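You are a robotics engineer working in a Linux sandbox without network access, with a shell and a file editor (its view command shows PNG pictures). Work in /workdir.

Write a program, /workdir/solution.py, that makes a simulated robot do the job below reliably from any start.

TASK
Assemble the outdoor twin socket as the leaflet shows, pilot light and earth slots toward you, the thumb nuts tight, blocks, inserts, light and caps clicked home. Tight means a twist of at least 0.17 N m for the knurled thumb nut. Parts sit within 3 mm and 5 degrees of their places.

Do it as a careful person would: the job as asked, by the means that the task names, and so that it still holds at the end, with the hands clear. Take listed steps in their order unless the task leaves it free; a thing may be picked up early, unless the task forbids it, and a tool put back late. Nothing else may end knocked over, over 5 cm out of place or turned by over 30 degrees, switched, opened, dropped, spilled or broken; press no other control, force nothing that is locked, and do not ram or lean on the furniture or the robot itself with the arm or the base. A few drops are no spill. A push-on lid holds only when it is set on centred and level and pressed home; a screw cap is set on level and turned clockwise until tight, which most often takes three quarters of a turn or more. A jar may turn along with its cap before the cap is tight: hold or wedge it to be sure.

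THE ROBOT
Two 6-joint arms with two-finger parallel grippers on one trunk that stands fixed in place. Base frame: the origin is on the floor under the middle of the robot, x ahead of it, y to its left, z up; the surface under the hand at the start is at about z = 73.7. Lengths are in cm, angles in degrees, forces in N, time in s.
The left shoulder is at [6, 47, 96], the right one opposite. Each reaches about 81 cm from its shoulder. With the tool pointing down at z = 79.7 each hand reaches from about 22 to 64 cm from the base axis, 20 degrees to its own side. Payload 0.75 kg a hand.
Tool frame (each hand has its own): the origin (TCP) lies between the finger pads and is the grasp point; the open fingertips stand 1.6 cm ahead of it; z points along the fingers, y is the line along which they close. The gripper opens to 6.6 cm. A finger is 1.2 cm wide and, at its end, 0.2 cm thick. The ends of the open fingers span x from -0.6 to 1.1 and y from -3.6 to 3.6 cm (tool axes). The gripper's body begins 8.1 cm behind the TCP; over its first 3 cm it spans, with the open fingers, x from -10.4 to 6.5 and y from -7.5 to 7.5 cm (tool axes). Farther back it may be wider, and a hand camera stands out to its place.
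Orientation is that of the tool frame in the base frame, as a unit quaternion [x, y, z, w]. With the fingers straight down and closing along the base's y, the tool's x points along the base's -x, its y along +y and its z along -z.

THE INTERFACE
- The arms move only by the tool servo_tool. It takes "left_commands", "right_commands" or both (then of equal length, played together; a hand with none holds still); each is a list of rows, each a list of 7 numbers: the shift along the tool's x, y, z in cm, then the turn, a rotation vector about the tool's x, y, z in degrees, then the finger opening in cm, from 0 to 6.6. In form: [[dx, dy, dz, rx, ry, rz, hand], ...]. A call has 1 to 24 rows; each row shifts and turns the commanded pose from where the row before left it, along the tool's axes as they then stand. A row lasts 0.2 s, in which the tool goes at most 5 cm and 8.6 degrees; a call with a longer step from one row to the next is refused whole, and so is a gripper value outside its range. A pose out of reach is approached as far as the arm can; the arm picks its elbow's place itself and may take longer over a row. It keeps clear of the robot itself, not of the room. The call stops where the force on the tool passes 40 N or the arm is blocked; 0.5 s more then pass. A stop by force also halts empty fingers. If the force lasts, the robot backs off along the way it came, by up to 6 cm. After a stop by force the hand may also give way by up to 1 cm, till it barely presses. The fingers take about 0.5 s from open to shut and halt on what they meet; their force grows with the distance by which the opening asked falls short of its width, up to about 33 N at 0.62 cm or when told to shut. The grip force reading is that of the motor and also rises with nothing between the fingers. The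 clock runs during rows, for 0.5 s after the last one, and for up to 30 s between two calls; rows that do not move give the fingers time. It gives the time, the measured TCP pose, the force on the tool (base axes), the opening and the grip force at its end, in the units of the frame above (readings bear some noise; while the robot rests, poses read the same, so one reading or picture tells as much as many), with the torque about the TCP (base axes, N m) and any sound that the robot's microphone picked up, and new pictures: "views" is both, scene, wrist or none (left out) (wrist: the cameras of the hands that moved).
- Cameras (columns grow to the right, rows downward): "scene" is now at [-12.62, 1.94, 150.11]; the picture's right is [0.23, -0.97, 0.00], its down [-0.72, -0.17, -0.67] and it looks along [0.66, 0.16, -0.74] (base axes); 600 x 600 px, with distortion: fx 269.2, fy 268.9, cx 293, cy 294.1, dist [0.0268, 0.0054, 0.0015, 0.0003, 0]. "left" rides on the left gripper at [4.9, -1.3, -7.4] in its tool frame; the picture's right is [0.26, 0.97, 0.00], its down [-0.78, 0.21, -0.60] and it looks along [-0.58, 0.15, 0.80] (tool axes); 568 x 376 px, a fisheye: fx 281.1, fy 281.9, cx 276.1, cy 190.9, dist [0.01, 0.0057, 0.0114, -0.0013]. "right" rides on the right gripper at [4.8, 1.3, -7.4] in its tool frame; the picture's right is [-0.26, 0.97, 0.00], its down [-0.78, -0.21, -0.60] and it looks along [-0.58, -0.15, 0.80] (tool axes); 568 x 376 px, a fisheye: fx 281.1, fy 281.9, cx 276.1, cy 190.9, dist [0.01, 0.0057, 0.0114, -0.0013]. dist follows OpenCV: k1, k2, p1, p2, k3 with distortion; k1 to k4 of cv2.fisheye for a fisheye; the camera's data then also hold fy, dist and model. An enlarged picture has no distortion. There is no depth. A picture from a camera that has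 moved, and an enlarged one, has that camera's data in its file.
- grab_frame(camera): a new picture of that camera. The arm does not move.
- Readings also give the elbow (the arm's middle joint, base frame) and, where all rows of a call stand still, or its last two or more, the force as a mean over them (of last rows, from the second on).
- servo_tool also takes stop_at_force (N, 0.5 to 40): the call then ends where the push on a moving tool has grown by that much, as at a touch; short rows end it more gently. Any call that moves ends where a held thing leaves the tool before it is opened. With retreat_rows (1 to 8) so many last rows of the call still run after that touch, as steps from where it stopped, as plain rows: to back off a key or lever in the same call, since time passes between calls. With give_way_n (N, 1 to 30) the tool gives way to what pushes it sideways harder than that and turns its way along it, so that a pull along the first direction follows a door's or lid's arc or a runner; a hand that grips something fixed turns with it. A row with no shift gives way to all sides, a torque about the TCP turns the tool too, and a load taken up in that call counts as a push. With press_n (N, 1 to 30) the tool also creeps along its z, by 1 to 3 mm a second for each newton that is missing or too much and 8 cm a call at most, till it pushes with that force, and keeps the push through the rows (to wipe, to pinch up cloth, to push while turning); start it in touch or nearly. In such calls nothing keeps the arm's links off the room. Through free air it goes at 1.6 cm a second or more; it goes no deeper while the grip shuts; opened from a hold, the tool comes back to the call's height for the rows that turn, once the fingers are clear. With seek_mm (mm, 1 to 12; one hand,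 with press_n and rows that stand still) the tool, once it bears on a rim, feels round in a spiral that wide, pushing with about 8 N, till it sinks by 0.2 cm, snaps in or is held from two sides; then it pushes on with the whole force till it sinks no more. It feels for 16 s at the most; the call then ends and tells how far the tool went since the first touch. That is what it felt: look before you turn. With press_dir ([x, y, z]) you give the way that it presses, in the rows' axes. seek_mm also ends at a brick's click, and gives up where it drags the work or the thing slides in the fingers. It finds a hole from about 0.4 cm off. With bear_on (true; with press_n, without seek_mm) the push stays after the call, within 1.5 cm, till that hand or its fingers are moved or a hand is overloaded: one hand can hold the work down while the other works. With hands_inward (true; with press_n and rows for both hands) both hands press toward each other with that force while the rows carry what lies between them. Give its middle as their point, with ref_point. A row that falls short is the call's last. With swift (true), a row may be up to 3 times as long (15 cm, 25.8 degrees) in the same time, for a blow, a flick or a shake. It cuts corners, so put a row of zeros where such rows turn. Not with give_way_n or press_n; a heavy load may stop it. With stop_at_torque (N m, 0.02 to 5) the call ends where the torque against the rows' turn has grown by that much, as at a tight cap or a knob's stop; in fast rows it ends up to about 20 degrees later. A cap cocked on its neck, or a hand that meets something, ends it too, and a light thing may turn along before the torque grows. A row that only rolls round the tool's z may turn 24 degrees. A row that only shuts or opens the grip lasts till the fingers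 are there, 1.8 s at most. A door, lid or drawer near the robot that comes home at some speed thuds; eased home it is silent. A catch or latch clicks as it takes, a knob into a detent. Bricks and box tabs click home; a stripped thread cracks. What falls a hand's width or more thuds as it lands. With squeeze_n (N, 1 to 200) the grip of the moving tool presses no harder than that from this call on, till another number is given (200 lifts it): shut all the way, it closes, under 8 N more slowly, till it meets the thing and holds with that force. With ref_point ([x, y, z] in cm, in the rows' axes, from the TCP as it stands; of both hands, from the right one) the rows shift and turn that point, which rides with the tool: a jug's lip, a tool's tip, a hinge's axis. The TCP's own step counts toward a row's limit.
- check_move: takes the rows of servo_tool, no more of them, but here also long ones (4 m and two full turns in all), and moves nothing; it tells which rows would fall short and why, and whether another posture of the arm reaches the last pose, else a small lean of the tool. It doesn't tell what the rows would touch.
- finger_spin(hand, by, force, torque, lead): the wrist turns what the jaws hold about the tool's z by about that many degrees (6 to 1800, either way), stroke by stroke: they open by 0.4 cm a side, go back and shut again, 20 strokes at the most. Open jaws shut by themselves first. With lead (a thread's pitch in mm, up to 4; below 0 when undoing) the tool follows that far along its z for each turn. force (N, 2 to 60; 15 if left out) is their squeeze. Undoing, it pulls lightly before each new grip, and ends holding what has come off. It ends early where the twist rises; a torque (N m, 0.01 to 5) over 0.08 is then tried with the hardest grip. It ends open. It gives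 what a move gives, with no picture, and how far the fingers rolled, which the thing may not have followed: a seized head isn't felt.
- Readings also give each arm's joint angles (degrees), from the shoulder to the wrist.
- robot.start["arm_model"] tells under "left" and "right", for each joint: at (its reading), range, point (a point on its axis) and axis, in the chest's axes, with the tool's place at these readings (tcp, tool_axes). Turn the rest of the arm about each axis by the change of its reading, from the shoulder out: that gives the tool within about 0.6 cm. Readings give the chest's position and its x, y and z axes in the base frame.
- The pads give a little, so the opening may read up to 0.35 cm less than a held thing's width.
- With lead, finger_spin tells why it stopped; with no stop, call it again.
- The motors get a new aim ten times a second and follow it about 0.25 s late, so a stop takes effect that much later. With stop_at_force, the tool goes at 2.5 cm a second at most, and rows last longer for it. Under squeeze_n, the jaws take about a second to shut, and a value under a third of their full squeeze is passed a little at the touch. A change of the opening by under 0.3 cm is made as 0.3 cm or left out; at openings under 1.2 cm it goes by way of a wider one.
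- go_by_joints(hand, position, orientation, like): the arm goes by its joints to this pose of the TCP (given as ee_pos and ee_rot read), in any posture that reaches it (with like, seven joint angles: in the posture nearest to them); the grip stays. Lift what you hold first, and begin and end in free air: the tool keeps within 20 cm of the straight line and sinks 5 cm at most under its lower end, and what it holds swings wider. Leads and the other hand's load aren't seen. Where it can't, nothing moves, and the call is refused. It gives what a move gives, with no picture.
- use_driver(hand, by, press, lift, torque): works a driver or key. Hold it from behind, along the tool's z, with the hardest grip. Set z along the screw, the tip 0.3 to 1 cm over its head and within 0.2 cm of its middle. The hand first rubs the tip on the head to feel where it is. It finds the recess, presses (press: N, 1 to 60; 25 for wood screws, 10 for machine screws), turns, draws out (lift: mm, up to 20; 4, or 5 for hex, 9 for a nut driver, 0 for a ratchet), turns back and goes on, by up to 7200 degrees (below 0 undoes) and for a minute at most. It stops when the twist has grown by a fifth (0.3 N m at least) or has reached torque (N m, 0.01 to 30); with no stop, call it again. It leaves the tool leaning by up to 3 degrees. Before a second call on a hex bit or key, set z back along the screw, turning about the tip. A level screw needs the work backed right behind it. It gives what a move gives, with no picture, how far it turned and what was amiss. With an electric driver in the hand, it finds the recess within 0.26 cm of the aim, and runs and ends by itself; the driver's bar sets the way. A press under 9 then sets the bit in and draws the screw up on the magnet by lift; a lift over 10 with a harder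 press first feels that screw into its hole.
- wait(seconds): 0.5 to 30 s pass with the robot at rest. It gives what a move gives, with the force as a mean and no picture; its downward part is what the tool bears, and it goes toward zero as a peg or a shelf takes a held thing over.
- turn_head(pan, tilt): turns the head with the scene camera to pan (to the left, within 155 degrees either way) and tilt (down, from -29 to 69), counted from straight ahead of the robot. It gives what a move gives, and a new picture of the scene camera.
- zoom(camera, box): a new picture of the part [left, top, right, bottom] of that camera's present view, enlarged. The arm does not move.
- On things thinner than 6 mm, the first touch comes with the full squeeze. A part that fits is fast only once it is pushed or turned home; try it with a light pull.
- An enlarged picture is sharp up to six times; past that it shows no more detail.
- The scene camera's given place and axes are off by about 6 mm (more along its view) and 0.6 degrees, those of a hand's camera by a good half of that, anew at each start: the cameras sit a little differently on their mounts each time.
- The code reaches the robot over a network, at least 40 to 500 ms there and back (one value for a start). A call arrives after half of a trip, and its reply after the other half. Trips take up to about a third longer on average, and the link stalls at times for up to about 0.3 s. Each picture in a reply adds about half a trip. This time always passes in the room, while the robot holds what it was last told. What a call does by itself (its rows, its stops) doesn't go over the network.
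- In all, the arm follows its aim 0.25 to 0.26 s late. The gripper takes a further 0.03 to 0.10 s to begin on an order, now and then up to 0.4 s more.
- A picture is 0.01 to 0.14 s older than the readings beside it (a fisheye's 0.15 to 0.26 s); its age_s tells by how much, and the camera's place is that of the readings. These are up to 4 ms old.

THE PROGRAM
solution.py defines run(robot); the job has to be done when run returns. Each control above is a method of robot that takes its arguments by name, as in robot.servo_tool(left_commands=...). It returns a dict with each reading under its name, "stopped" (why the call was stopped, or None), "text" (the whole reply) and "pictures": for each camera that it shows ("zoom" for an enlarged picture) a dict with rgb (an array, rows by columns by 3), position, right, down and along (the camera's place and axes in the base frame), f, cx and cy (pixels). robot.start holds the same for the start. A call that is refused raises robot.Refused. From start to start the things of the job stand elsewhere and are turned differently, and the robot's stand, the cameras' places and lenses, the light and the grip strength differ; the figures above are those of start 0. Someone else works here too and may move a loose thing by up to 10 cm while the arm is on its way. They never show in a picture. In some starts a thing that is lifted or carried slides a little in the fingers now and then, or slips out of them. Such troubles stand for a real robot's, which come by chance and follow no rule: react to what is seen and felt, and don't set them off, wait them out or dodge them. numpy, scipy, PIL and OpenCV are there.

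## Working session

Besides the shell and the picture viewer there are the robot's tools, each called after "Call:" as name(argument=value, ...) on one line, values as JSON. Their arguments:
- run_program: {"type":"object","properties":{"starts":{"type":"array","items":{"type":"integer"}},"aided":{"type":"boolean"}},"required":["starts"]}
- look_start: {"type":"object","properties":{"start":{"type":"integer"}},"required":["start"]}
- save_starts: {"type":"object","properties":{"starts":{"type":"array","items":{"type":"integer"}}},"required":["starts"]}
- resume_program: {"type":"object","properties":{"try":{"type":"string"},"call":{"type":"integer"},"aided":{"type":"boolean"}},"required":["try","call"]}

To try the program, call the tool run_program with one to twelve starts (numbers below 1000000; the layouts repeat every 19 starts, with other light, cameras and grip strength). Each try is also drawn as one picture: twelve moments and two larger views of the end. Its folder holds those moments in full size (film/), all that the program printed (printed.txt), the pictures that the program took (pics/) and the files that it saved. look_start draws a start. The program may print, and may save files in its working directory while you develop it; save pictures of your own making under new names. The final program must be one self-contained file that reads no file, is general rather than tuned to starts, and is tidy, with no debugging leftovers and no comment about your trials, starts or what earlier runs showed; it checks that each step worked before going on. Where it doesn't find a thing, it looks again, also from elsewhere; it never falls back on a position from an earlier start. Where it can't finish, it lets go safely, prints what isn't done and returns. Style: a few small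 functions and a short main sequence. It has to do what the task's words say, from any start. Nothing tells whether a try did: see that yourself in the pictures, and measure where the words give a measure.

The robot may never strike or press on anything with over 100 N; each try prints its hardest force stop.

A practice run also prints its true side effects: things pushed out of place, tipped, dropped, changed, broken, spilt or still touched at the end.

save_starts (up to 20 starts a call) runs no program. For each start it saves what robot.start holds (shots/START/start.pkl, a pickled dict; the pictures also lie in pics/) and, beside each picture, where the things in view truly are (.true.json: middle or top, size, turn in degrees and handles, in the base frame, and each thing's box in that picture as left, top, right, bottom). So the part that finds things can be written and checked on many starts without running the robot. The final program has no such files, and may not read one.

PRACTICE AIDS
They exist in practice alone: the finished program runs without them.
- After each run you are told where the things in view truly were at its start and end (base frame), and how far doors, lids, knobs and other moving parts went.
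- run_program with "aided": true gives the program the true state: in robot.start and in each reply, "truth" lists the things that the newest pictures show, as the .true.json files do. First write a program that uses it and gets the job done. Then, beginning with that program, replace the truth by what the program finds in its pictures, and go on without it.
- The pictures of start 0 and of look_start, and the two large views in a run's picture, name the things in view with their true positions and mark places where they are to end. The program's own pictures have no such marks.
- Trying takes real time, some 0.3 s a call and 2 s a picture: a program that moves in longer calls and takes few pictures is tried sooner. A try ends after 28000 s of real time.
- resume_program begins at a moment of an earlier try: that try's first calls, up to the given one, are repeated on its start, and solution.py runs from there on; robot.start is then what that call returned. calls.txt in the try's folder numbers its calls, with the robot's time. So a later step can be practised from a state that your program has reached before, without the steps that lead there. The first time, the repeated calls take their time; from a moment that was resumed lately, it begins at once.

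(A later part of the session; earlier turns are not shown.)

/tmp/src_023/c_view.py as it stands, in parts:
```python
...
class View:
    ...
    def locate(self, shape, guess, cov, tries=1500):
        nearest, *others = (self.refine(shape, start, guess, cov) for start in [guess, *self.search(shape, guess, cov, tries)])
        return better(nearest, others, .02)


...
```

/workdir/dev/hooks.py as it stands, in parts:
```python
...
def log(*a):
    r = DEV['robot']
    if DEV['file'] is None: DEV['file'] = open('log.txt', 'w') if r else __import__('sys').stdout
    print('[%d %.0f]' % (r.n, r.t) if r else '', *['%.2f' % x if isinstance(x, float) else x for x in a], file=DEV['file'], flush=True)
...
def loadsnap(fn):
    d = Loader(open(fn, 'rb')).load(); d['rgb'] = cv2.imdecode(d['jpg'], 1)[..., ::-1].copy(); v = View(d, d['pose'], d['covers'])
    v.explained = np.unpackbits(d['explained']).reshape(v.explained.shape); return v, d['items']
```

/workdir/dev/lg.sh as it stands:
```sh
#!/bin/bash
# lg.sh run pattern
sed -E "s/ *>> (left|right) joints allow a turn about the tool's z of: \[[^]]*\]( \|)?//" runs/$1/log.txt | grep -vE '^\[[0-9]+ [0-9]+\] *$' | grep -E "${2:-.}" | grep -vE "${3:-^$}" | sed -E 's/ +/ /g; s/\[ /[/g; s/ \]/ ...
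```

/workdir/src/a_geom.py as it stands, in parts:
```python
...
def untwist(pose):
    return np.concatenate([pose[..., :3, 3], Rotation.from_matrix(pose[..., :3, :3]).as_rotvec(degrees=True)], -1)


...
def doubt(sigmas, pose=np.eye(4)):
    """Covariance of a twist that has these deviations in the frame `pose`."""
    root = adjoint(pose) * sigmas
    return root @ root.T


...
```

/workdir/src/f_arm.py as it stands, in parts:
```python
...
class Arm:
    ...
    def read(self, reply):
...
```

```bash
cd /workdir; dev/lg.sh 024_start103 . 'settle|truth' | awk -F'[][ ]' '$2>=500 && $2<=625' | cut -c1-210; grep -m2 'left the tool' runs/024_start103/log.txt | cut -c1-400
```

```text
[502 1046] #139_box 0.70 272 [-0.03 0. 0.01 0. -0.07 -0.06]
[502 1046] #140_inspect nut 0.92 78 0.44 [-0.02 0.01 -0.07 2.71 2.82 0.]
[504 1057] stroke False False [0.01 -0.01 -0.08 -0. -0.16 30.5] [4.2 -4.3 -2.6] [0.17 -0.04 0.03] 2.04
[508 1066] #141_box 0.70 271 [0.01 0. 0. -0.02 -0.07 0.07]
[508 1066] #142_inspect nut 0.92 76 0.44 [-0.02 0.01 -0.16 3.01 3.09 0.]
[510 1076] stroke False False [-0.01 0. -0.04 0.32 -0.22 30.5] [3. -2.7 -1.5] [0.16 -0.02 0.05] 2.04
[514 1085] #143_box 0.72 267 [0.02 -0.01 -0.01 -0. -0.1 0.04]
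[514 1085] #144_inspect nut 0.93 74 0.44 [-0.02 0.01 -0.25 3. 3.08 0.]
[516 1092] >> stopped in row 17 (left hand): the torque grew by the amount asked; the commanded pose is now the measured one
[516 1092] stroke True False [0.07 -0.33 -0.03 -0.47 0.4 144.69] [-3.5 3.7 -2.7] [-0.07 0. -0.32] 2.04
[519 1098] #145_box 0.70 275 [0. 0.02 -0.01 -0.04 -0.06 0.05]
[519 1098] #146_inspect nut 0.92 76 0.44 [-0.02 0.01 -0.28 2.88 3.08 0.01]
[525 1110] >> stopped in row 3 (left hand): the held thing left the tool; the commanded pose is now the measured one
[525 1110] SETBACK stopped in row 3 (left hand): the held thing left the tool; the commanded pose is now the measured one 
[541 1133] #147_box 0.72 797 [0.07 -0.21 -0.02 -0.11 0.03 -0.06]
[541 1133] #148_inspect nut 0.85 104 0.46 [0.02 -0.07 -0. 1.4 0.57 0.]
[542 1133] #149_box 0.73 825 [0.02 -0.05 -0.02 -0.09 0.01 0.03]
[542 1133] #150_inspect nut 0.85 104 0.46 [0.03 -0.04 -0.01 1.17 0.46 -0.]
[542 1133] arc left 330 tilt 18.00 [-40. 29. 95. -11. 37. -158. -45. 29. 95. 6. 38. 155.]
[545 1143] #151_box 0.71 314 [-0.06 0.05 0.09 -0.09 -0.01 0.11]
[545 1143] #152_inspect nut 0.90 80 0.44 [-0. -0.01 -0.25 2.03 2.04 0.01]
[548 1149] >> stopped in row 3 (left hand): the torque grew by the amount asked; the commanded pose is now the measured one
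[548 1149] stroke True False [0.11 -0.1 -0.04 -0.01 -0.22 -10.14] [1.2 -1.2 2.4] [0.01 0.05 -0.16] 2.06
[551 1153] #153_box 0.71 264 [-0.02 0.02 -0. 0.08 -0.06 0.09]
[551 1153] #154_inspect nut 0.93 76 0.44 [0.01 -0.02 -0.28 1.98 2.1 0.01]
[556 1163] >> stopped in row 3 (left hand): the held thing left the tool; the commanded pose is now the measured one
[556 1163] SETBACK stopped in row 3 (left hand): the held thing left the tool; the commanded pose is now the measured one 
[572 1186] #155_box 0.70 467 [0.09 -0.09 -0.07 -0.11 0.01 -0.1]
[572 1186] #156_inspect nut 0.79 104 0.41 [0.07 -0.06 -0.08 1.52 0.87 0.]
[573 1186] #157_box 0.70 483 [0.03 -0.03 -0.03 -0.11 0.01 0.05]
[573 1186] #158_inspect nut 0.81 104 0.43 [0.06 -0.05 -0.06 1.13 0.63 0.]
[573 1186] arc left 330 tilt 18.00 [-40. 29. 95. -11. 37. -159. -45. 29. 95. 6. 38. 155.]
[577 1196] #159_box 0.70 311 [-0.04 0.04 0.07 -0.06 -0.07 0.19]
[577 1196] #160_inspect nut 0.91 80 0.44 [0.01 -0.01 -0.27 1.66 1.58 0.01]
[580 1202] >> stopped in row 3 (left hand): the torque grew by the amount asked; the commanded pose is now the measured one
[580 1202] stroke True False [0.08 -0.03 -0.04 -0.02 -0.25 -9.59] [1. 0.3 4.4] [0.06 0.12 -0.16] 2.06
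[583 1206] #161_box 0.70 263 [-0.01 0.04 0.03 0.11 -0.07 0.09]
[583 1206] #162_inspect nut 0.91 77 0.44 [0.01 -0.02 -0.29 1.74 2.24 0.02]
[588 1216] >> stopped in row 3 (left hand): the held thing left the tool; the commanded pose is now the measured one
[588 1216] SETBACK stopped in row 3 (left hand): the held thing left the tool; the commanded pose is now the measured one 
[604 1239] #163_box 0.74 809 [0.01 -0.11 -0.07 -0.04 0.03 -0.12]
[604 1239] #164_inspect nut 0.86 105 0.47 [0.05 -0.05 -0.04 1.27 0.23 -0.]
[605 1239] #165_box 0.73 824 [0.01 -0.03 -0.02 -0.06 -0. -0.03]
[605 1239] #166_inspect nut 0.84 105 0.46 [0.05 -0.04 -0.03 1.39 0.11 -0.]
[605 1239] arc left 330 tilt 18.00 [-40. 29. 95. -11. 37. -159. -45. 29. 95. 6. 38. 155.]
[608 1248] #167_box 0.70 310 [-0.04 0.02 0.07 -0.06 -0.08 0.11]
[608 1248] #168_inspect nut 0.93 79 0.45 [0.01 -0.01 -0.27 1.99 1.49 0.01]
[611 1254] >> stopped in row 3 (left hand): the torque grew by the amount asked; the commanded pose is now the measured one
[611 1254] stroke True False [0.02 0.26 -0.07 0.33 0.48 -12.15] [0.1 0.1 5.] [0.01 0.06 -0.17] 2.04
[614 1258] #169_box 0.70 271 [0.06 -0.01 0.02 -0.03 -0.13 -0.09]
[614 1258] #170_inspect nut 0.92 77 0.44 [-0. 0. -0.29 2.54 2.57 0.03]
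[620 1268] wring [0.32 0.18 0.36 0.2 0.36] 2.06
[620 1268] stroke False True [0.08 -0.03 -0.14 -0.17 -0.04 -73.31] [-3.8 2.4 0.9] [-0.03 0.02 0.36] 2.06
[622 1272] STEP 7 True
[622 1272] CHECKPOINT 8 nut cpu 167
[525 1110]   >> stopped in row 3 (left hand): the held thing left the tool; the commanded pose is now the measured one
[525 1110] SETBACK stopped in row 3 (left hand): the held thing left the tool; the commanded pose is now the measured one 
```

```bash
cd /workdir; dev/lg.sh 024_start95 . 'truth' | awk -F'[][ ]' '$2>=845 && $2<=925' | cut -c1-170; for r in 024_start95 024_start97 024_start61 024_start70 024_start102 024_start103; do dev/lg.sh $r 'wring|arc '; done
```

```text
[846 1750] push 6 [-0.01 2.92 9.44] [-2.1 1.3 9.1] 0.59
[847 1752] push 11 [0.01 2.91 9.43] [-0.2 -0.6 15.5] 0.59
[848 1754] >> heard: snap
[848 1754] push 16 [0.02 2.89 9.33] [-0.6 0.5 20.8] 0.59
[849 1755] eased [-0.01 2.91 9.36] [-2.7 2. 3.9] [-0.02 -0.05 -0.01]
[852 1759] #254_box 0.52 422 [0.04 0. 0.04 -0.05 -0.11 -0.03]
[852 1759] #255_inspect insert 0.84 156 0.23 [0.02 -0.02 0.08 -0.47 -0.25 -0.18]
[852 1759] STEP 12 True
[852 1759] CHECKPOINT 13 light cpu 193
[856 1774] #256_examine light tilt 89 [0.42 0.75 0.12 0.37 0.12 0.37]
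[856 1774] plan right cost 18.0 take 3.9 w 1.55 tilt 11 skew [-0. -0. -0.] [44. 33. 100. -7. 36. 14.]
[859 1780] #257_pick 0.76 168 [-0.01 -0.06 0.01 -0.22 -0.09 0.]
[859 1780] settle [0.05 -0.04 2.03] [-0.12 -2.5 -0.31 0.37 2.52 -0.4]
[860 1782] settle [0.01 -0.05 0.02] [-0.07 -0.03 -0. 0.05 0.1 0.1]
[860 1782] settle [0.01 -0.05 1.62] [-0.07 -2.01 -0.27 0.27 2.34 -0.18]
[861 1784] settle [0.04 0.02 0.42] [0.03 -0.5 -0.09 -0.13 0.53 0.12]
[862 1785] settle [0.09 0.03 0.41] [0.03 -0.49 -0.06 -0.23 0.34 0.12]
[863 1786] settle [0.1 0.02 0.41] [0.04 -0.47 -0.08 -0.33 0.35 0.32]
[864 1787] settle [0.1 0.03 0.4] [-0.04 -0.46 -0.09 -0.02 0.34 0.12]
[865 1788] settle [0.08 0.05 0.4] [-0.03 -0.48 -0.05 0.08 0.27 -0.08]
[866 1790] settle [0.1 0.03 0.4] [-0.09 -0.48 -0.06 0.19 0.26 -0.28]
[867 1791] SETBACK the hand does not get there 
[879 1813] #258_examine light tilt 89 [0.46 0.78 0.18 0.47 0.09 0.39]
[879 1813] plan right cost 23.9 take 4.9 w 1.55 tilt 28 skew [0. 0. -0.] [36. 56. 58. 13. 90. -4.]
[882 1819] #259_pick 0.68 157 [-0.09 0.01 -0.05 0.09 0.08 -0.]
[882 1819] settle [0.3 -0.38 1.75] [-0.49 -1.3 -0.94 -0.17 2.51 0.08]
[883 1821] settle [0.13 -0.01 0.06] [-0.1 0.44 -0.9 0.02 0.73 0.08]
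[883 1821] settle [0.32 -0.38 1.6] [-0.53 -1.2 -0.8 -0.14 2.32 0.12]
[884 1823] settle [0.14 0.19 0.28] [0.13 -0.4 -0. -0.06 -0.28 0.12]
[885 1824] settle [-0. 0.07 0.27] [-0. -0.25 -0.03 0.17 0.22 0.02]
[886 1825] settle [0. 0.06 0.26] [-0.01 -0.24 -0.03 0.17 0.21 -0.08]
[887 1827] gripped 1.44 of 1.55 force 30.30 off [0.07 0. -0.23 -0. -0.07 -0.]
[889 1828] #260_held 0.76 [0.02 -0.01 0.02 0.44 -0.58 -0.96] n 104 w 1.44 
[889 1828] place 221 24 19.02 [-12.88 -27.64 0.8 -110.4 29.58 110.4] [42. 34. 103. 38. 46. 35.]
[893 1835] #261_held 0.81 [-0. -0. 0. 0.02 -0.02 -0.05] n 104 w 1.44 
[893 1835] settle [0.14 -0.02 1.17] [-0. -1.61 -0.08 -1.18 0.95 1.89]
[894 1837] settle [-0.02 -0.06 -0.05] [0. 0.1 -0.14 -0.36 0.22 0.59]
[895 1838] put [0.13 0.01 0.03]
[896 1839] limp [-14.2 -26.8 0.91] [-0.8 0.1 1.3] [0.01 -0.06 -0.01]
[902 1847] #262_examine light tilt 90 [0.38 0.69 0.08 0.38 0.05 0.28]
[902 1847] plan left cost 10.9 take 4.6 w 1.55 tilt 48 skew [0. 0. 0.] [-76. 55. 70. 64. 38. -97.]
[909 1871] #263_pick 0.72 163 [-0.05 0.11 0.49 0.33 -0.38 0.]
[909 1871] settle [0.78 0.15 1.47] [0.54 -1.17 -0.74 -1.71 1.53 2.98]
[910 1873] settle [0.14 -0.01 -0.02] [0.05 0.17 -0.14 0.49 0.11 -0.02]
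[910 1873] settle [0.14 -0.02 1.58] [0.05 -1.77 0.27 -1.26 0.8 2.21]
[911 1875] settle [0. 0.04 -0.22] [0.06 0.14 0.16 0.24 -0.3 -0.29]
[912 1876] settle [0.05 -0.01 -0.06] [0.04 0.15 -0.24 -0.26 0.09 0.41]
[913 1878] gripped 1.44 of 1.55 force 30.50 off [0.01 0. 0.07 -0. 0.09 0.]
[915 1879] #264_held 0.79 [0.04 0.01 0.02 -0.04 -0.37 -0.05] n 78 w 1.44 
[915 1879] place 1 24 6.22 [-3.6 0. 5.96 0. 0. 15.] [-57. 28. 104. 57. 52. 64.]
[919 1888] #265_held 0.71 [0.04 -0. -0.08 0.04 -0.87 0.04] n 79 w 1.44 
[919 1888] #266_box 0.64 440 [-0.03 -0.03 0.08 -0.09 0.04 0.06]
[919 1888] settle [-0.16 -0.1 1.35] [0.21 -1.86 -0.72 -2.79 0.84 3.76]
[920 1890] settle [0.04 0.02 -0.01] [0.22 -0.13 0.06 -0.28 -0.37 0.56]
[921 1892] peck [-0.05 -0.02 -0.48] [0.27 0.56 -0.19] [-0.6 0.3 0.8]
[922 1892] #267_held 0.83 [-0.04 0. 0.09 0.23 0.36 0.21] n 78 w 1.44 
[922 1892] #268_box 0.63 327 [-0.04 -0. -0.01 -0.08 0.25 -0.04]
[922 1892] seen [-0.02 -0.02 -0.58 0.58 0.2 -0.16] -0.57
[924 1896] push 6 [-3.51 -0.05 5.99] [-2.3 0. 11.4] 1.44
[925 1898] push 11 [-3.5 -0.04 5.97] [-3.1 -0.1 16.4] 1.44
[402 782] arc left 345 tilt 24.00 [-30. 12. 123. -14. 23. -158. -34. 11. 123. 7. 22. 166.]
[454 912] wring [0.26 0.08 0.29 0.17 0.36] 2.06
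[485 980] arc left 150 tilt 18.00 [-46. 52. 49. 18. 77. -85. -34. 53. 46. -18. 80. 85.]
[569 1171] wring [0.34 0.14 0.34 0.17 0.33] 2.06
[630 1288] arc left 330 tilt 18.00 [-25. 24. 100. -9. 40. -159. -30. 24. 100. 8. 40. 155.]
[680 1416] wring [0.08 0.25 0.1 0.25 0.11] 2.06
[731 1517] arc left 315 tilt 12.00 [-44. 33. 83. -7. 54. -150. -48. 33. 84. 5. 53. 154.]
[778 1638] wring [0.29 0.16 0.3 0.16 0.34] 2.06
[525 933] arc left 315 tilt 0.00 [-42. 50. 54. -2. 76. -153. -42. 50. 54. -2. 76. 162.]
[576 1063] wring [0.33 0.12 0.22 0.18 0.33] 2.04
[604 1117] arc right 120 tilt 30.00 [31. 55. 50. 31. 64. -77. 49. 57. 46. -30. 69. 81.]
[719 1362] wring [0.27 0.08 0.34 0.14 0.3] 2.04
[747 1416] arc left 105 tilt 30.00 [-45. 53. 53. 27. 58. -63. -29. 60. 40. -31. 70. 78.]
[870 1675] wring [0.24 0.19 0.17 0.23 0.19] 2.04
[900 1732] arc right 315 tilt 0.00 [46. 51. 52. 0. 76. -156. 46. 51. 52. 0. 76. 158.]
[950 1864] wring [0.3 0.15 0.36 0.2 0.41] 2.04
[471 870] arc left 330 tilt 18.00 [-40. 27. 99. -8. 35. -160. -45. 27. 98. 9. 36. 153.]
[517 986] wring [0.14 0.29 0.24 0.15 0.34] 2.07
[549 1038] arc right 90 tilt 42.00 [35. 60. 45. 39. 59. -81. 55. 53. 58. -47. 46. 71.]
[685 1302] wring [0.32 0.16 0.33 0.12 0.35] 2.04
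[734 1388] arc left 315 tilt 0.00 [-36. 49. 55. -1. 74. -161. -36. 49. 55. -1. 74. 154.]
[778 1504] wring [0.21 0.36 0.26 0.24 0.26] 2.10
[808 1554] arc right 150 tilt 30.00 [41. 58. 44. 27. 77. -94. 61. 57. 46. -34. 75. 90.]
[894 1739] wring [0.22 0.38 0.16 0.31 0.17] 2.07
[436 824] arc left 330 tilt 6.00 [-43. 42. 68. -3. 66. -164. -44. 42. 68. 1. 66. 163.]
[482 944] wring [0.31 0.15 0.34 0.21 0.38] 2.06
[512 995] arc right 105 tilt 42.00 [29. 57. 49. 41. 65. -85. 52. 55. 53. -47. 61. 79.]
[628 1235] wring [0.37 0.31 0.11 0.3 0.03] 2.06
[674 1314] arc left 120 tilt 24.00 [-45. 53. 50. 22. 70. -69. -30. 55. 46. -25. 74. 79.]
[777 1530] wring [0.29 0.21 0.26 0.1 0.32] 2.06
[801 1574] arc right 180 tilt 6.00 [44. 57. 40. 3. 87. -99. 47. 56. 42. -9. 85. 86.]
[872 1732] wring [0.19 0.34 0.3 0.16 0.36] 2.06
[445 857] arc left 315 tilt 12.00 [-34. 33. 83. -12. 56. -148. -38. 32. 84. 1. 56. 156.]
[487 973] wring [0.33 0.16 0.32 0.17 0.39] 2.07
[520 1033] arc right 90 tilt 42.00 [34. 56. 49. 40. 56. -70. 54. 57. 47. -42. 57. 76.]
[649 1313] wring [0.34 0.39 0.15 0.37 0.19] 2.07
[783 1506] arc left 315 tilt 6.71 [-33. 50. 49. -2. 78. -150. -33. 50. 49. -2. 78. 164.]
[824 1601] arc left 150 tilt 30.00 [-42. 57. 42. 25. 83. -89. -22. 55. 45. -36. 81. 92.]
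[872 1702] wring [0.13 0.37 0.19 0.37 0.22] 2.00
[898 1751] arc right 135 tilt 36.00 [38. 57. 46. 36. 74. -86. 61. 56. 48. -38. 73. 91.]
[995 1963] wring [0.19 0.32 0.23 0.28 0.15] 2.00
[479 980] arc left 330 tilt 18.00 [-40. 29. 95. -11. 37. -158. -45. 29. 95. 6. 38. 155.]
[542 1133] arc left 330 tilt 18.00 [-40. 29. 95. -11. 37. -158. -45. 29. 95. 6. 38. 155.]
[573 1186] arc left 330 tilt 18.00 [-40. 29. 95. -11. 37. -159. -45. 29. 95. 6. 38. 155.]
[605 1239] arc left 330 tilt 18.00 [-40. 29. 95. -11. 37. -159. -45. 29. 95. 6. 38. 155.]
[620 1268] wring [0.32 0.18 0.36 0.2 0.36] 2.06
[807 1560] arc right 105 tilt 36.00 [34. 58. 46. 35. 63. -69. 53. 60. 41. -36. 67. 80.]
[930 1829] wring [0.25 0.38 0.15 0.31 0.14] 2.08
[959 1891] arc left 315 tilt 0.00 [-36. 53. 48. -3. 78. -160. -36. 53. 48. -3. 78. 155.]
[1003 2026] wring [0.38 0.16 0.29 0.21 0.24] 2.04
[1030 2079] arc right 150 tilt 18.00 [42. 55. 46. 18. 78. -81. 54. 55. 46. -19. 78. 89.]
[1112 2272] wring [0.17 0.33 0.2 0.31 0.19] 2.08
```

```bash
cd /workdir; cat dev/env.py; sed -n 1,200p src/c_view.py
```

```text
import glob
for _f in sorted(glob.glob('/workdir/src/*.py'))+['/workdir/dev/hooks.py','/workdir/dev/tools.py']:
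    exec(compile(open(_f).read(),_f,'exec'))


# ---------------------------------------------------------------- seeing

# Of `count` edge samples the share `match` lies on edges of the picture; `proof` counts each such edge only once.
Fit = collections.namedtuple('Fit', 'pose info match score count proof')
NUDGE = 1e-3
NUDGES = twist(NUDGE * np.eye(6))
RNG = np.random.default_rng(0)


def direction_bins(normals):
    return np.round(np.arctan2(normals[..., 1], normals[..., 0]) * 8 / np.pi).astype(int) % 8


def shares(pixels, normals, miss, pitch):
    """Samples that have found the same piece of an edge share it, and the nearest gets the most."""
    found, claim = pixels + miss[:, None] * normals, 1 / (1 + miss ** 2)
    apart, rivals = cKDTree(found).query(found, 12)
    normals, across = normals[:, None], np.stack([found[rivals] - found[:, None], normals[rivals]])
    beside, parallel = abs((across * normals).sum(-1))
    return claim / ((1 - apart / pitch).clip(0) * (beside < 1.5) * (parallel > .9) * claim[rivals]).sum(1)


class View:
    """An enlarged (pinhole) picture with its camera's pose, and the fitting of shapes to it."""

    def __init__(self, picture, pose, covers=()):
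        self.rgb, self.pose, self.covers = picture['rgb'], pose, list(covers)
        self.f, self.centre = picture['f'], np.array([picture['cx'], picture['cy']]) - .5
        self.size = np.array(self.rgb.shape[1::-1])
        self.tone = cv2.GaussianBlur(self.rgb.astype(np.float32), (0, 0), .9)
        self.maps, self.explained = {}, np.zeros(self.rgb.shape[:2], np.uint8)

    def pixels(self, points):
        """Where points that are given in the camera's frame show."""
        return points[..., :2] / np.maximum(points[..., 2:], .1) * self.f + self.centre

    def project(self, points):
        return self.pixels(carry(inv(self.pose), points))

    def from_above(self, point, radius, scale):
        """What the camera would show round this point if it faced down, at so many pixels to the cm."""
        pose, half = shift(self.pose[:3, 3]) @ DOWN, int(radius * scale)
        x, y, z = scale * carry(inv(pose), [point])[0]
        lens = lambda f, cx, cy: np.array([[f, 0, cx], [0, f, cy], [0, 0, 1]])
        warp = lens(z, half - x, half - y) @ (inv(pose) @ self.pose)[:3, :3] @ inv(lens(self.f, *self.centre))
        rgb = cv2.GaussianBlur(self.rgb, (0, 0), .3 * self.f / norm([x, y, z]))
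        rgb = cv2.warpPerspective(rgb, warp, (2 * half, 2 * half), borderMode=cv2.BORDER_REPLICATE)
        return View(dict(rgb=rgb, f=z, cx=half - x + .5, cy=half - y + .5), pose)

    def likeness(self, colour):
        """Which pixels have this colour."""
        if colour not in self.maps:
            hue, saturation, value = cv2.split(cv2.cvtColor(self.tone, cv2.COLOR_RGB2HSV))
            least = colour[2] * np.where(value > 235, .35, 1)
            self.maps[colour] = ((abs((hue - colour[0] + 180) % 360 - 180) < colour[1] + 2 / (saturation + .001))
                                 & (saturation >= least) & (saturation <= colour[3]) & (value > 25))
        return self.maps[colour]

    def explain(self, shape, pose):
        """Marks a thing as known: it covers what is behind it, and its edges are no sign of anything else."""
        points, along, _ = self.visible(shape, pose)
        strokes = np.stack([self.project(carry(pose, points + a * shape.step / 2 * along)) for a in SIGNS], 1)
        cv2.polylines(self.explained, list(strokes.round().astype(np.int32)), False, 1, 4)
        self.covers.append((shape, pose, -.1))

    def on_plane(self, pixels, height):
        pixels = np.atleast_2d(pixels)
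        rays = np.c_[(pixels - self.centre) / self.f, np.ones(len(pixels))] @ self.pose[:3, :3].T
        return self.pose[:3, 3] + rays * (height - self.pose[2, 3]) / rays[:, 2:]

    def shows(self, points):
        """Which points are in the picture and not covered by something else."""
        pixels = self.project(points)
        shown = ((pixels > 4) & (pixels < self.size - 5)).all(1)
        shown[shown] = self.explained[tuple(pixels[shown, ::-1].round().astype(int).T)] == 0
        for shape, pose, grow in self.covers:
            back = inv(pose)
            shown[shown] = ~shape.hides((back @ self.pose)[:3, 3], carry(back, points[shown]), grow)
        return shown

    def visible(self, shape, pose):
        eye = (inv(pose) @ self.pose)[:3, 3]
        points, along = shape.outline(eye)
        keep = norm(np.cross(along, unit(points - eye)), axis=1) > .25
        keep[keep] = ~shape.hides(eye, points[keep])
        keep[keep] = self.shows(carry(pose, points[keep]))
        return points[keep], along[keep], keep

    def trace(self, pose, points, along):
        """Pixels and normals of edge samples, and how far each moves along its normal with a twist of the shape."""
        seen = inv(self.pose) @ pose
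        pixels = self.pixels(carry(seen, points))
        normals = unit(self.pixels(carry(seen, points + .01 * along)) - pixels) @ [[0, 1], [-1, 0]]
        moved = self.pixels(carry(seen @ NUDGES, points)) - pixels
        return pixels, normals, (moved * normals).sum(-1).T / NUDGE

    def edge_map(self, blur):
        """For eight directions, how much of an edge lies near each pixel."""
        if 0 not in self.maps:
            gx, gy = (cv2.Sobel(np.sqrt(self.tone + 12), cv2.CV_32F, *order, scale=2.25) for order in ((1, 0), (0, 1)))
            cos, sin = (cv2.GaussianBlur(m.sum(2), (0, 0), 1) for m in (gx * gx - gy * gy, 2 * gx * gy))
            power = np.hypot(cos, sin) + 1e-6
            gain = 1 / (power + 3.) * (.6 + .4 * power / (power + 150.))
            self.maps[0] = [(gain * (2 * (cos * np.cos(a) + sin * np.sin(a)) - power)).clip(0).astype(np.float32)
                            for a in np.arange(8) * np.pi / 4]
        if blur not in self.maps:
            reach = np.ones((2 * int(blur / 2) + 1,) * 2, np.uint8)
            self.maps[blur] = np.array([cv2.convertScaleAbs(cv2.GaussianBlur(cv2.dilate(m, reach), (0, 0), blur / 2), alpha=255)
                                        for m in self.maps[0]])
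        return self.maps[blur]

    def support(self, pixels, normals, blur):
        """Mean edge strength (0 to 1) under these samples."""
        spots = np.clip(pixels + .5, 0, self.size - 1).astype(int)
        return self.edge_map(blur)[direction_bins(normals), spots[..., 1], spots[..., 0]].mean(-1) / 255

    def search(self, shape, guess, cov, tries=1500):
        """Draws poses round the guess and narrows down on those whose edges lie on the picture's."""
        points, along, _ = self.visible(shape, guess)
        if len(points) < 12:
            return []
        pick = np.linspace(0, len(points) - 1, min(len(points), 160)).astype(int)
        points = points[pick]
        _, normals, slope = self.trace(guess, points, along[pick])
        root = np.linalg.cholesky(cov)
        _, gain, axes = np.linalg.svd(slope @ root / np.sqrt(len(points)), full_matrices=False)
        root = root @ axes.T
        draws, width = np.zeros((1, 6)), 1.2
        for blur in (12, 12, 6, 6, 3, 3):
            fresh = draws[RNG.integers(len(draws), size=tries)] + width * RNG.normal(size=(tries, 6))
            draws = np.r_[draws, fresh]
            poses = guess @ twist(draws @ root.T)
            score = self.support(self.pixels(carry(inv(self.pose) @ poses, points)), normals, blur)
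            best = np.argsort(.002 * (draws ** 2).sum(1) - score)[:tries // 60]
            draws, poses, width = draws[best], poses[best], np.minimum(.35 * blur / (gain + 1e-9), .6)
        return [poses[0], poses[np.argmax(norm((draws - draws[0]) * gain, axis=1))]]

    def offsets(self, pixels, normals, reach):
        """Distance from each sample to the likeliest edge along its normal, and that edge's contrast."""
        steps = np.arange(-2 * reach - 3, 2 * reach + 4) / 2
        spots = pixels[:, None] + normals[:, None] * steps[:, None]
        aside = 1.5 * normals[:, None] @ [[0, 1], [-1, 0]]
        left, mid, right = (cv2.remap(self.tone, (spots + k * aside).astype(np.float32), None, cv2.INTER_CUBIC,
                                      borderMode=cv2.BORDER_REPLICATE) for k in (-1, 0, 1))
        profile = (left + mid + right) / 3
        rise = norm(profile[:, 2:] - profile[:, :-2], axis=2)
        before, peak, after = rise[:, :-2], rise[:, 1:-1], rise[:, 2:]
        contrast = (peak - norm(right - left, axis=2)[:, 2:-2] / 2).clip(0) * (peak >= before) * (peak >= after)
        contrast *= 9 / np.sqrt(profile[:, 2:-2].mean(2).clip(0) + 12)
        best = np.arange(len(pixels)), np.argmax(contrast / (contrast + 8) * np.exp(-(steps[2:-2] / reach) ** 2), 1)
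        fine = .25 * (after[best] - before[best]) / np.maximum(2 * peak[best] - before[best] - after[best], 1e-6)
        return steps[2:-2][best[1]] + fine.clip(-.5, .5), contrast[best]

    def refine(self, shape, pose, guess, cov):
        """Least squares on the edges, held to the guess by its covariance."""
        prior = inv(cov)
        for k, reach in enumerate((6, 5, 4, 3, 3, 2, 2)):
            if k in (0, 3):
                points, along, _ = self.visible(shape, pose)
            if len(points) < 12:
                return Fit(guess, 0 * prior, 0., 0., 0, 0.)
            pixels, normals, slope = self.trace(pose, points, along)
            miss, contrast = self.offsets(pixels, normals, reach)
            clear, step = contrast ** 2 / (contrast ** 2 + 2.), np.zeros(6)
            share = shares(pixels, normals, miss, shape.step * self.f / norm((pose - self.pose)[:3, 3]))
            for scale in (reach, reach / 2, reach / 4):
                weight = share * clear ** 3 / (1 + ((miss - slope @ step) / scale) ** 2) ** 2
                info = slope.T @ (slope * weight[:, None]) / (.25 + .01 * weight.sum())
                pull = slope.T @ (weight * miss) / (.25 + .01 * weight.sum())
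                step = np.linalg.solve(info + prior, pull + prior @ untwist(inv(pose) @ guess))
            pose = pose @ twist(step)
        hits, away = clear * np.exp(-((miss - slope @ step) / 1.5) ** 2), untwist(inv(pose) @ guess)
        odds = hits - .002 * away @ prior @ away
        return Fit(pose, info, hits.mean(), odds.mean(), len(points), max((odds - .15) @ share, 0))

    def locate(self, shape, guess, cov, tries=1500):
        nearest, *others = (self.refine(shape, start, guess, cov) for start in [guess, *self.search(shape, guess, cov, tries)])
        return better(nearest, others, .02)


def better(fit, others, margin):
    """The first fit, unless the picture speaks for another more by this share."""
    best = max([fit, *others], key=lambda other: other.proof)
    return best if best.proof > fit.proof * (1 + margin) else fit
```

```bash
cd /workdir; cat > dev/t_shove.py <<'E'
exec(open('/workdir/dev/env.py').read())
import sys,re
for run in sys.argv[1:]:
    rows=re.findall(r'#(\d+_box) ([\d.]+) (\d+)',open(f'runs/{run}/log.txt').read())
    for n,m,c in rows[12:]:
        if not 50<int(c)<=165 or float(m)>.62: continue
        v,items=loadsnap(f'runs/{run}/snaps/{n}.pkl'); shape=items[0][0]
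        sh=v.locate(shape,np.eye(4),doubt([.6,.6,.4,2,4,2]),3000)
        print(run,n,m,c,'->','%.2f'%sh.match,sh.count,untwist(sh.pose), 'SHOVED'*bool(sh.match>max(float(m)+.1,.55)))
E
timeout 550 python dev/t_shove.py 024_start102 024_start103 024_start61 024_start70 024_start95 024_start97
```

```text
024_start102 217_box 0.55 116 -> 0.63 117 [ 0.053 -0.049  0.255  0.777 -1.551 -0.287] 
024_start102 219_box 0.38 133 -> 0.64 121 [ 0.321  0.14   0.278  2.403 -3.302 -1.25 ] SHOVED
024_start102 221_box 0.37 132 -> 0.62 120 [ 0.286  0.259  0.315  3.315 -2.816 -1.029] SHOVED
024_start102 223_box 0.38 131 -> 0.63 119 [ 0.332  0.141  0.293  2.504 -3.143 -1.451] SHOVED
024_start102 225_box 0.37 133 -> 0.63 118 [ 0.349  0.142  0.31   2.503 -3.179 -1.569] SHOVED
024_start102 227_box 0.37 129 -> 0.63 118 [ 0.349  0.143  0.282  2.499 -3.329 -1.409] SHOVED
024_start102 229_box 0.43 137 -> 0.63 121 [ 0.328  0.13   0.282  1.919 -3.83  -1.197] SHOVED
024_start102 231_box 0.39 139 -> 0.62 121 [ 0.159 -0.02   0.199  2.333 -3.136 -1.017] SHOVED
024_start102 233_box 0.39 134 -> 0.64 121 [ 0.172 -0.014  0.221  2.442 -2.744 -1.114] SHOVED
024_start102 235_box 0.39 131 -> 0.62 117 [ 0.168 -0.014  0.24   2.512 -2.487 -1.082] SHOVED
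024_start102 237_box 0.39 133 -> 0.63 116 [ 0.199 -0.037  0.262  2.54  -2.505 -1.064] SHOVED
024_start102 239_box 0.44 134 -> 0.60 119 [ 0.173 -0.037  0.274  2.132 -2.763 -0.566] SHOVED
024_start102 241_box 0.44 131 -> 0.61 117 [ 0.197  0.064  0.139  2.436 -3.347 -0.928] SHOVED
024_start102 243_box 0.57 117 -> 0.64 117 [ 0.027  0.024  0.309  1.378 -0.892 -0.232] 
024_start102 245_box 0.55 116 -> 0.63 117 [ 0.115  0.179 -0.093  1.468 -1.206  0.067] 
024_start61 212_box 0.59 165 -> 0.60 164 [ 0.075 -0.006  0.1   -0.639 -0.738  0.019] 
```

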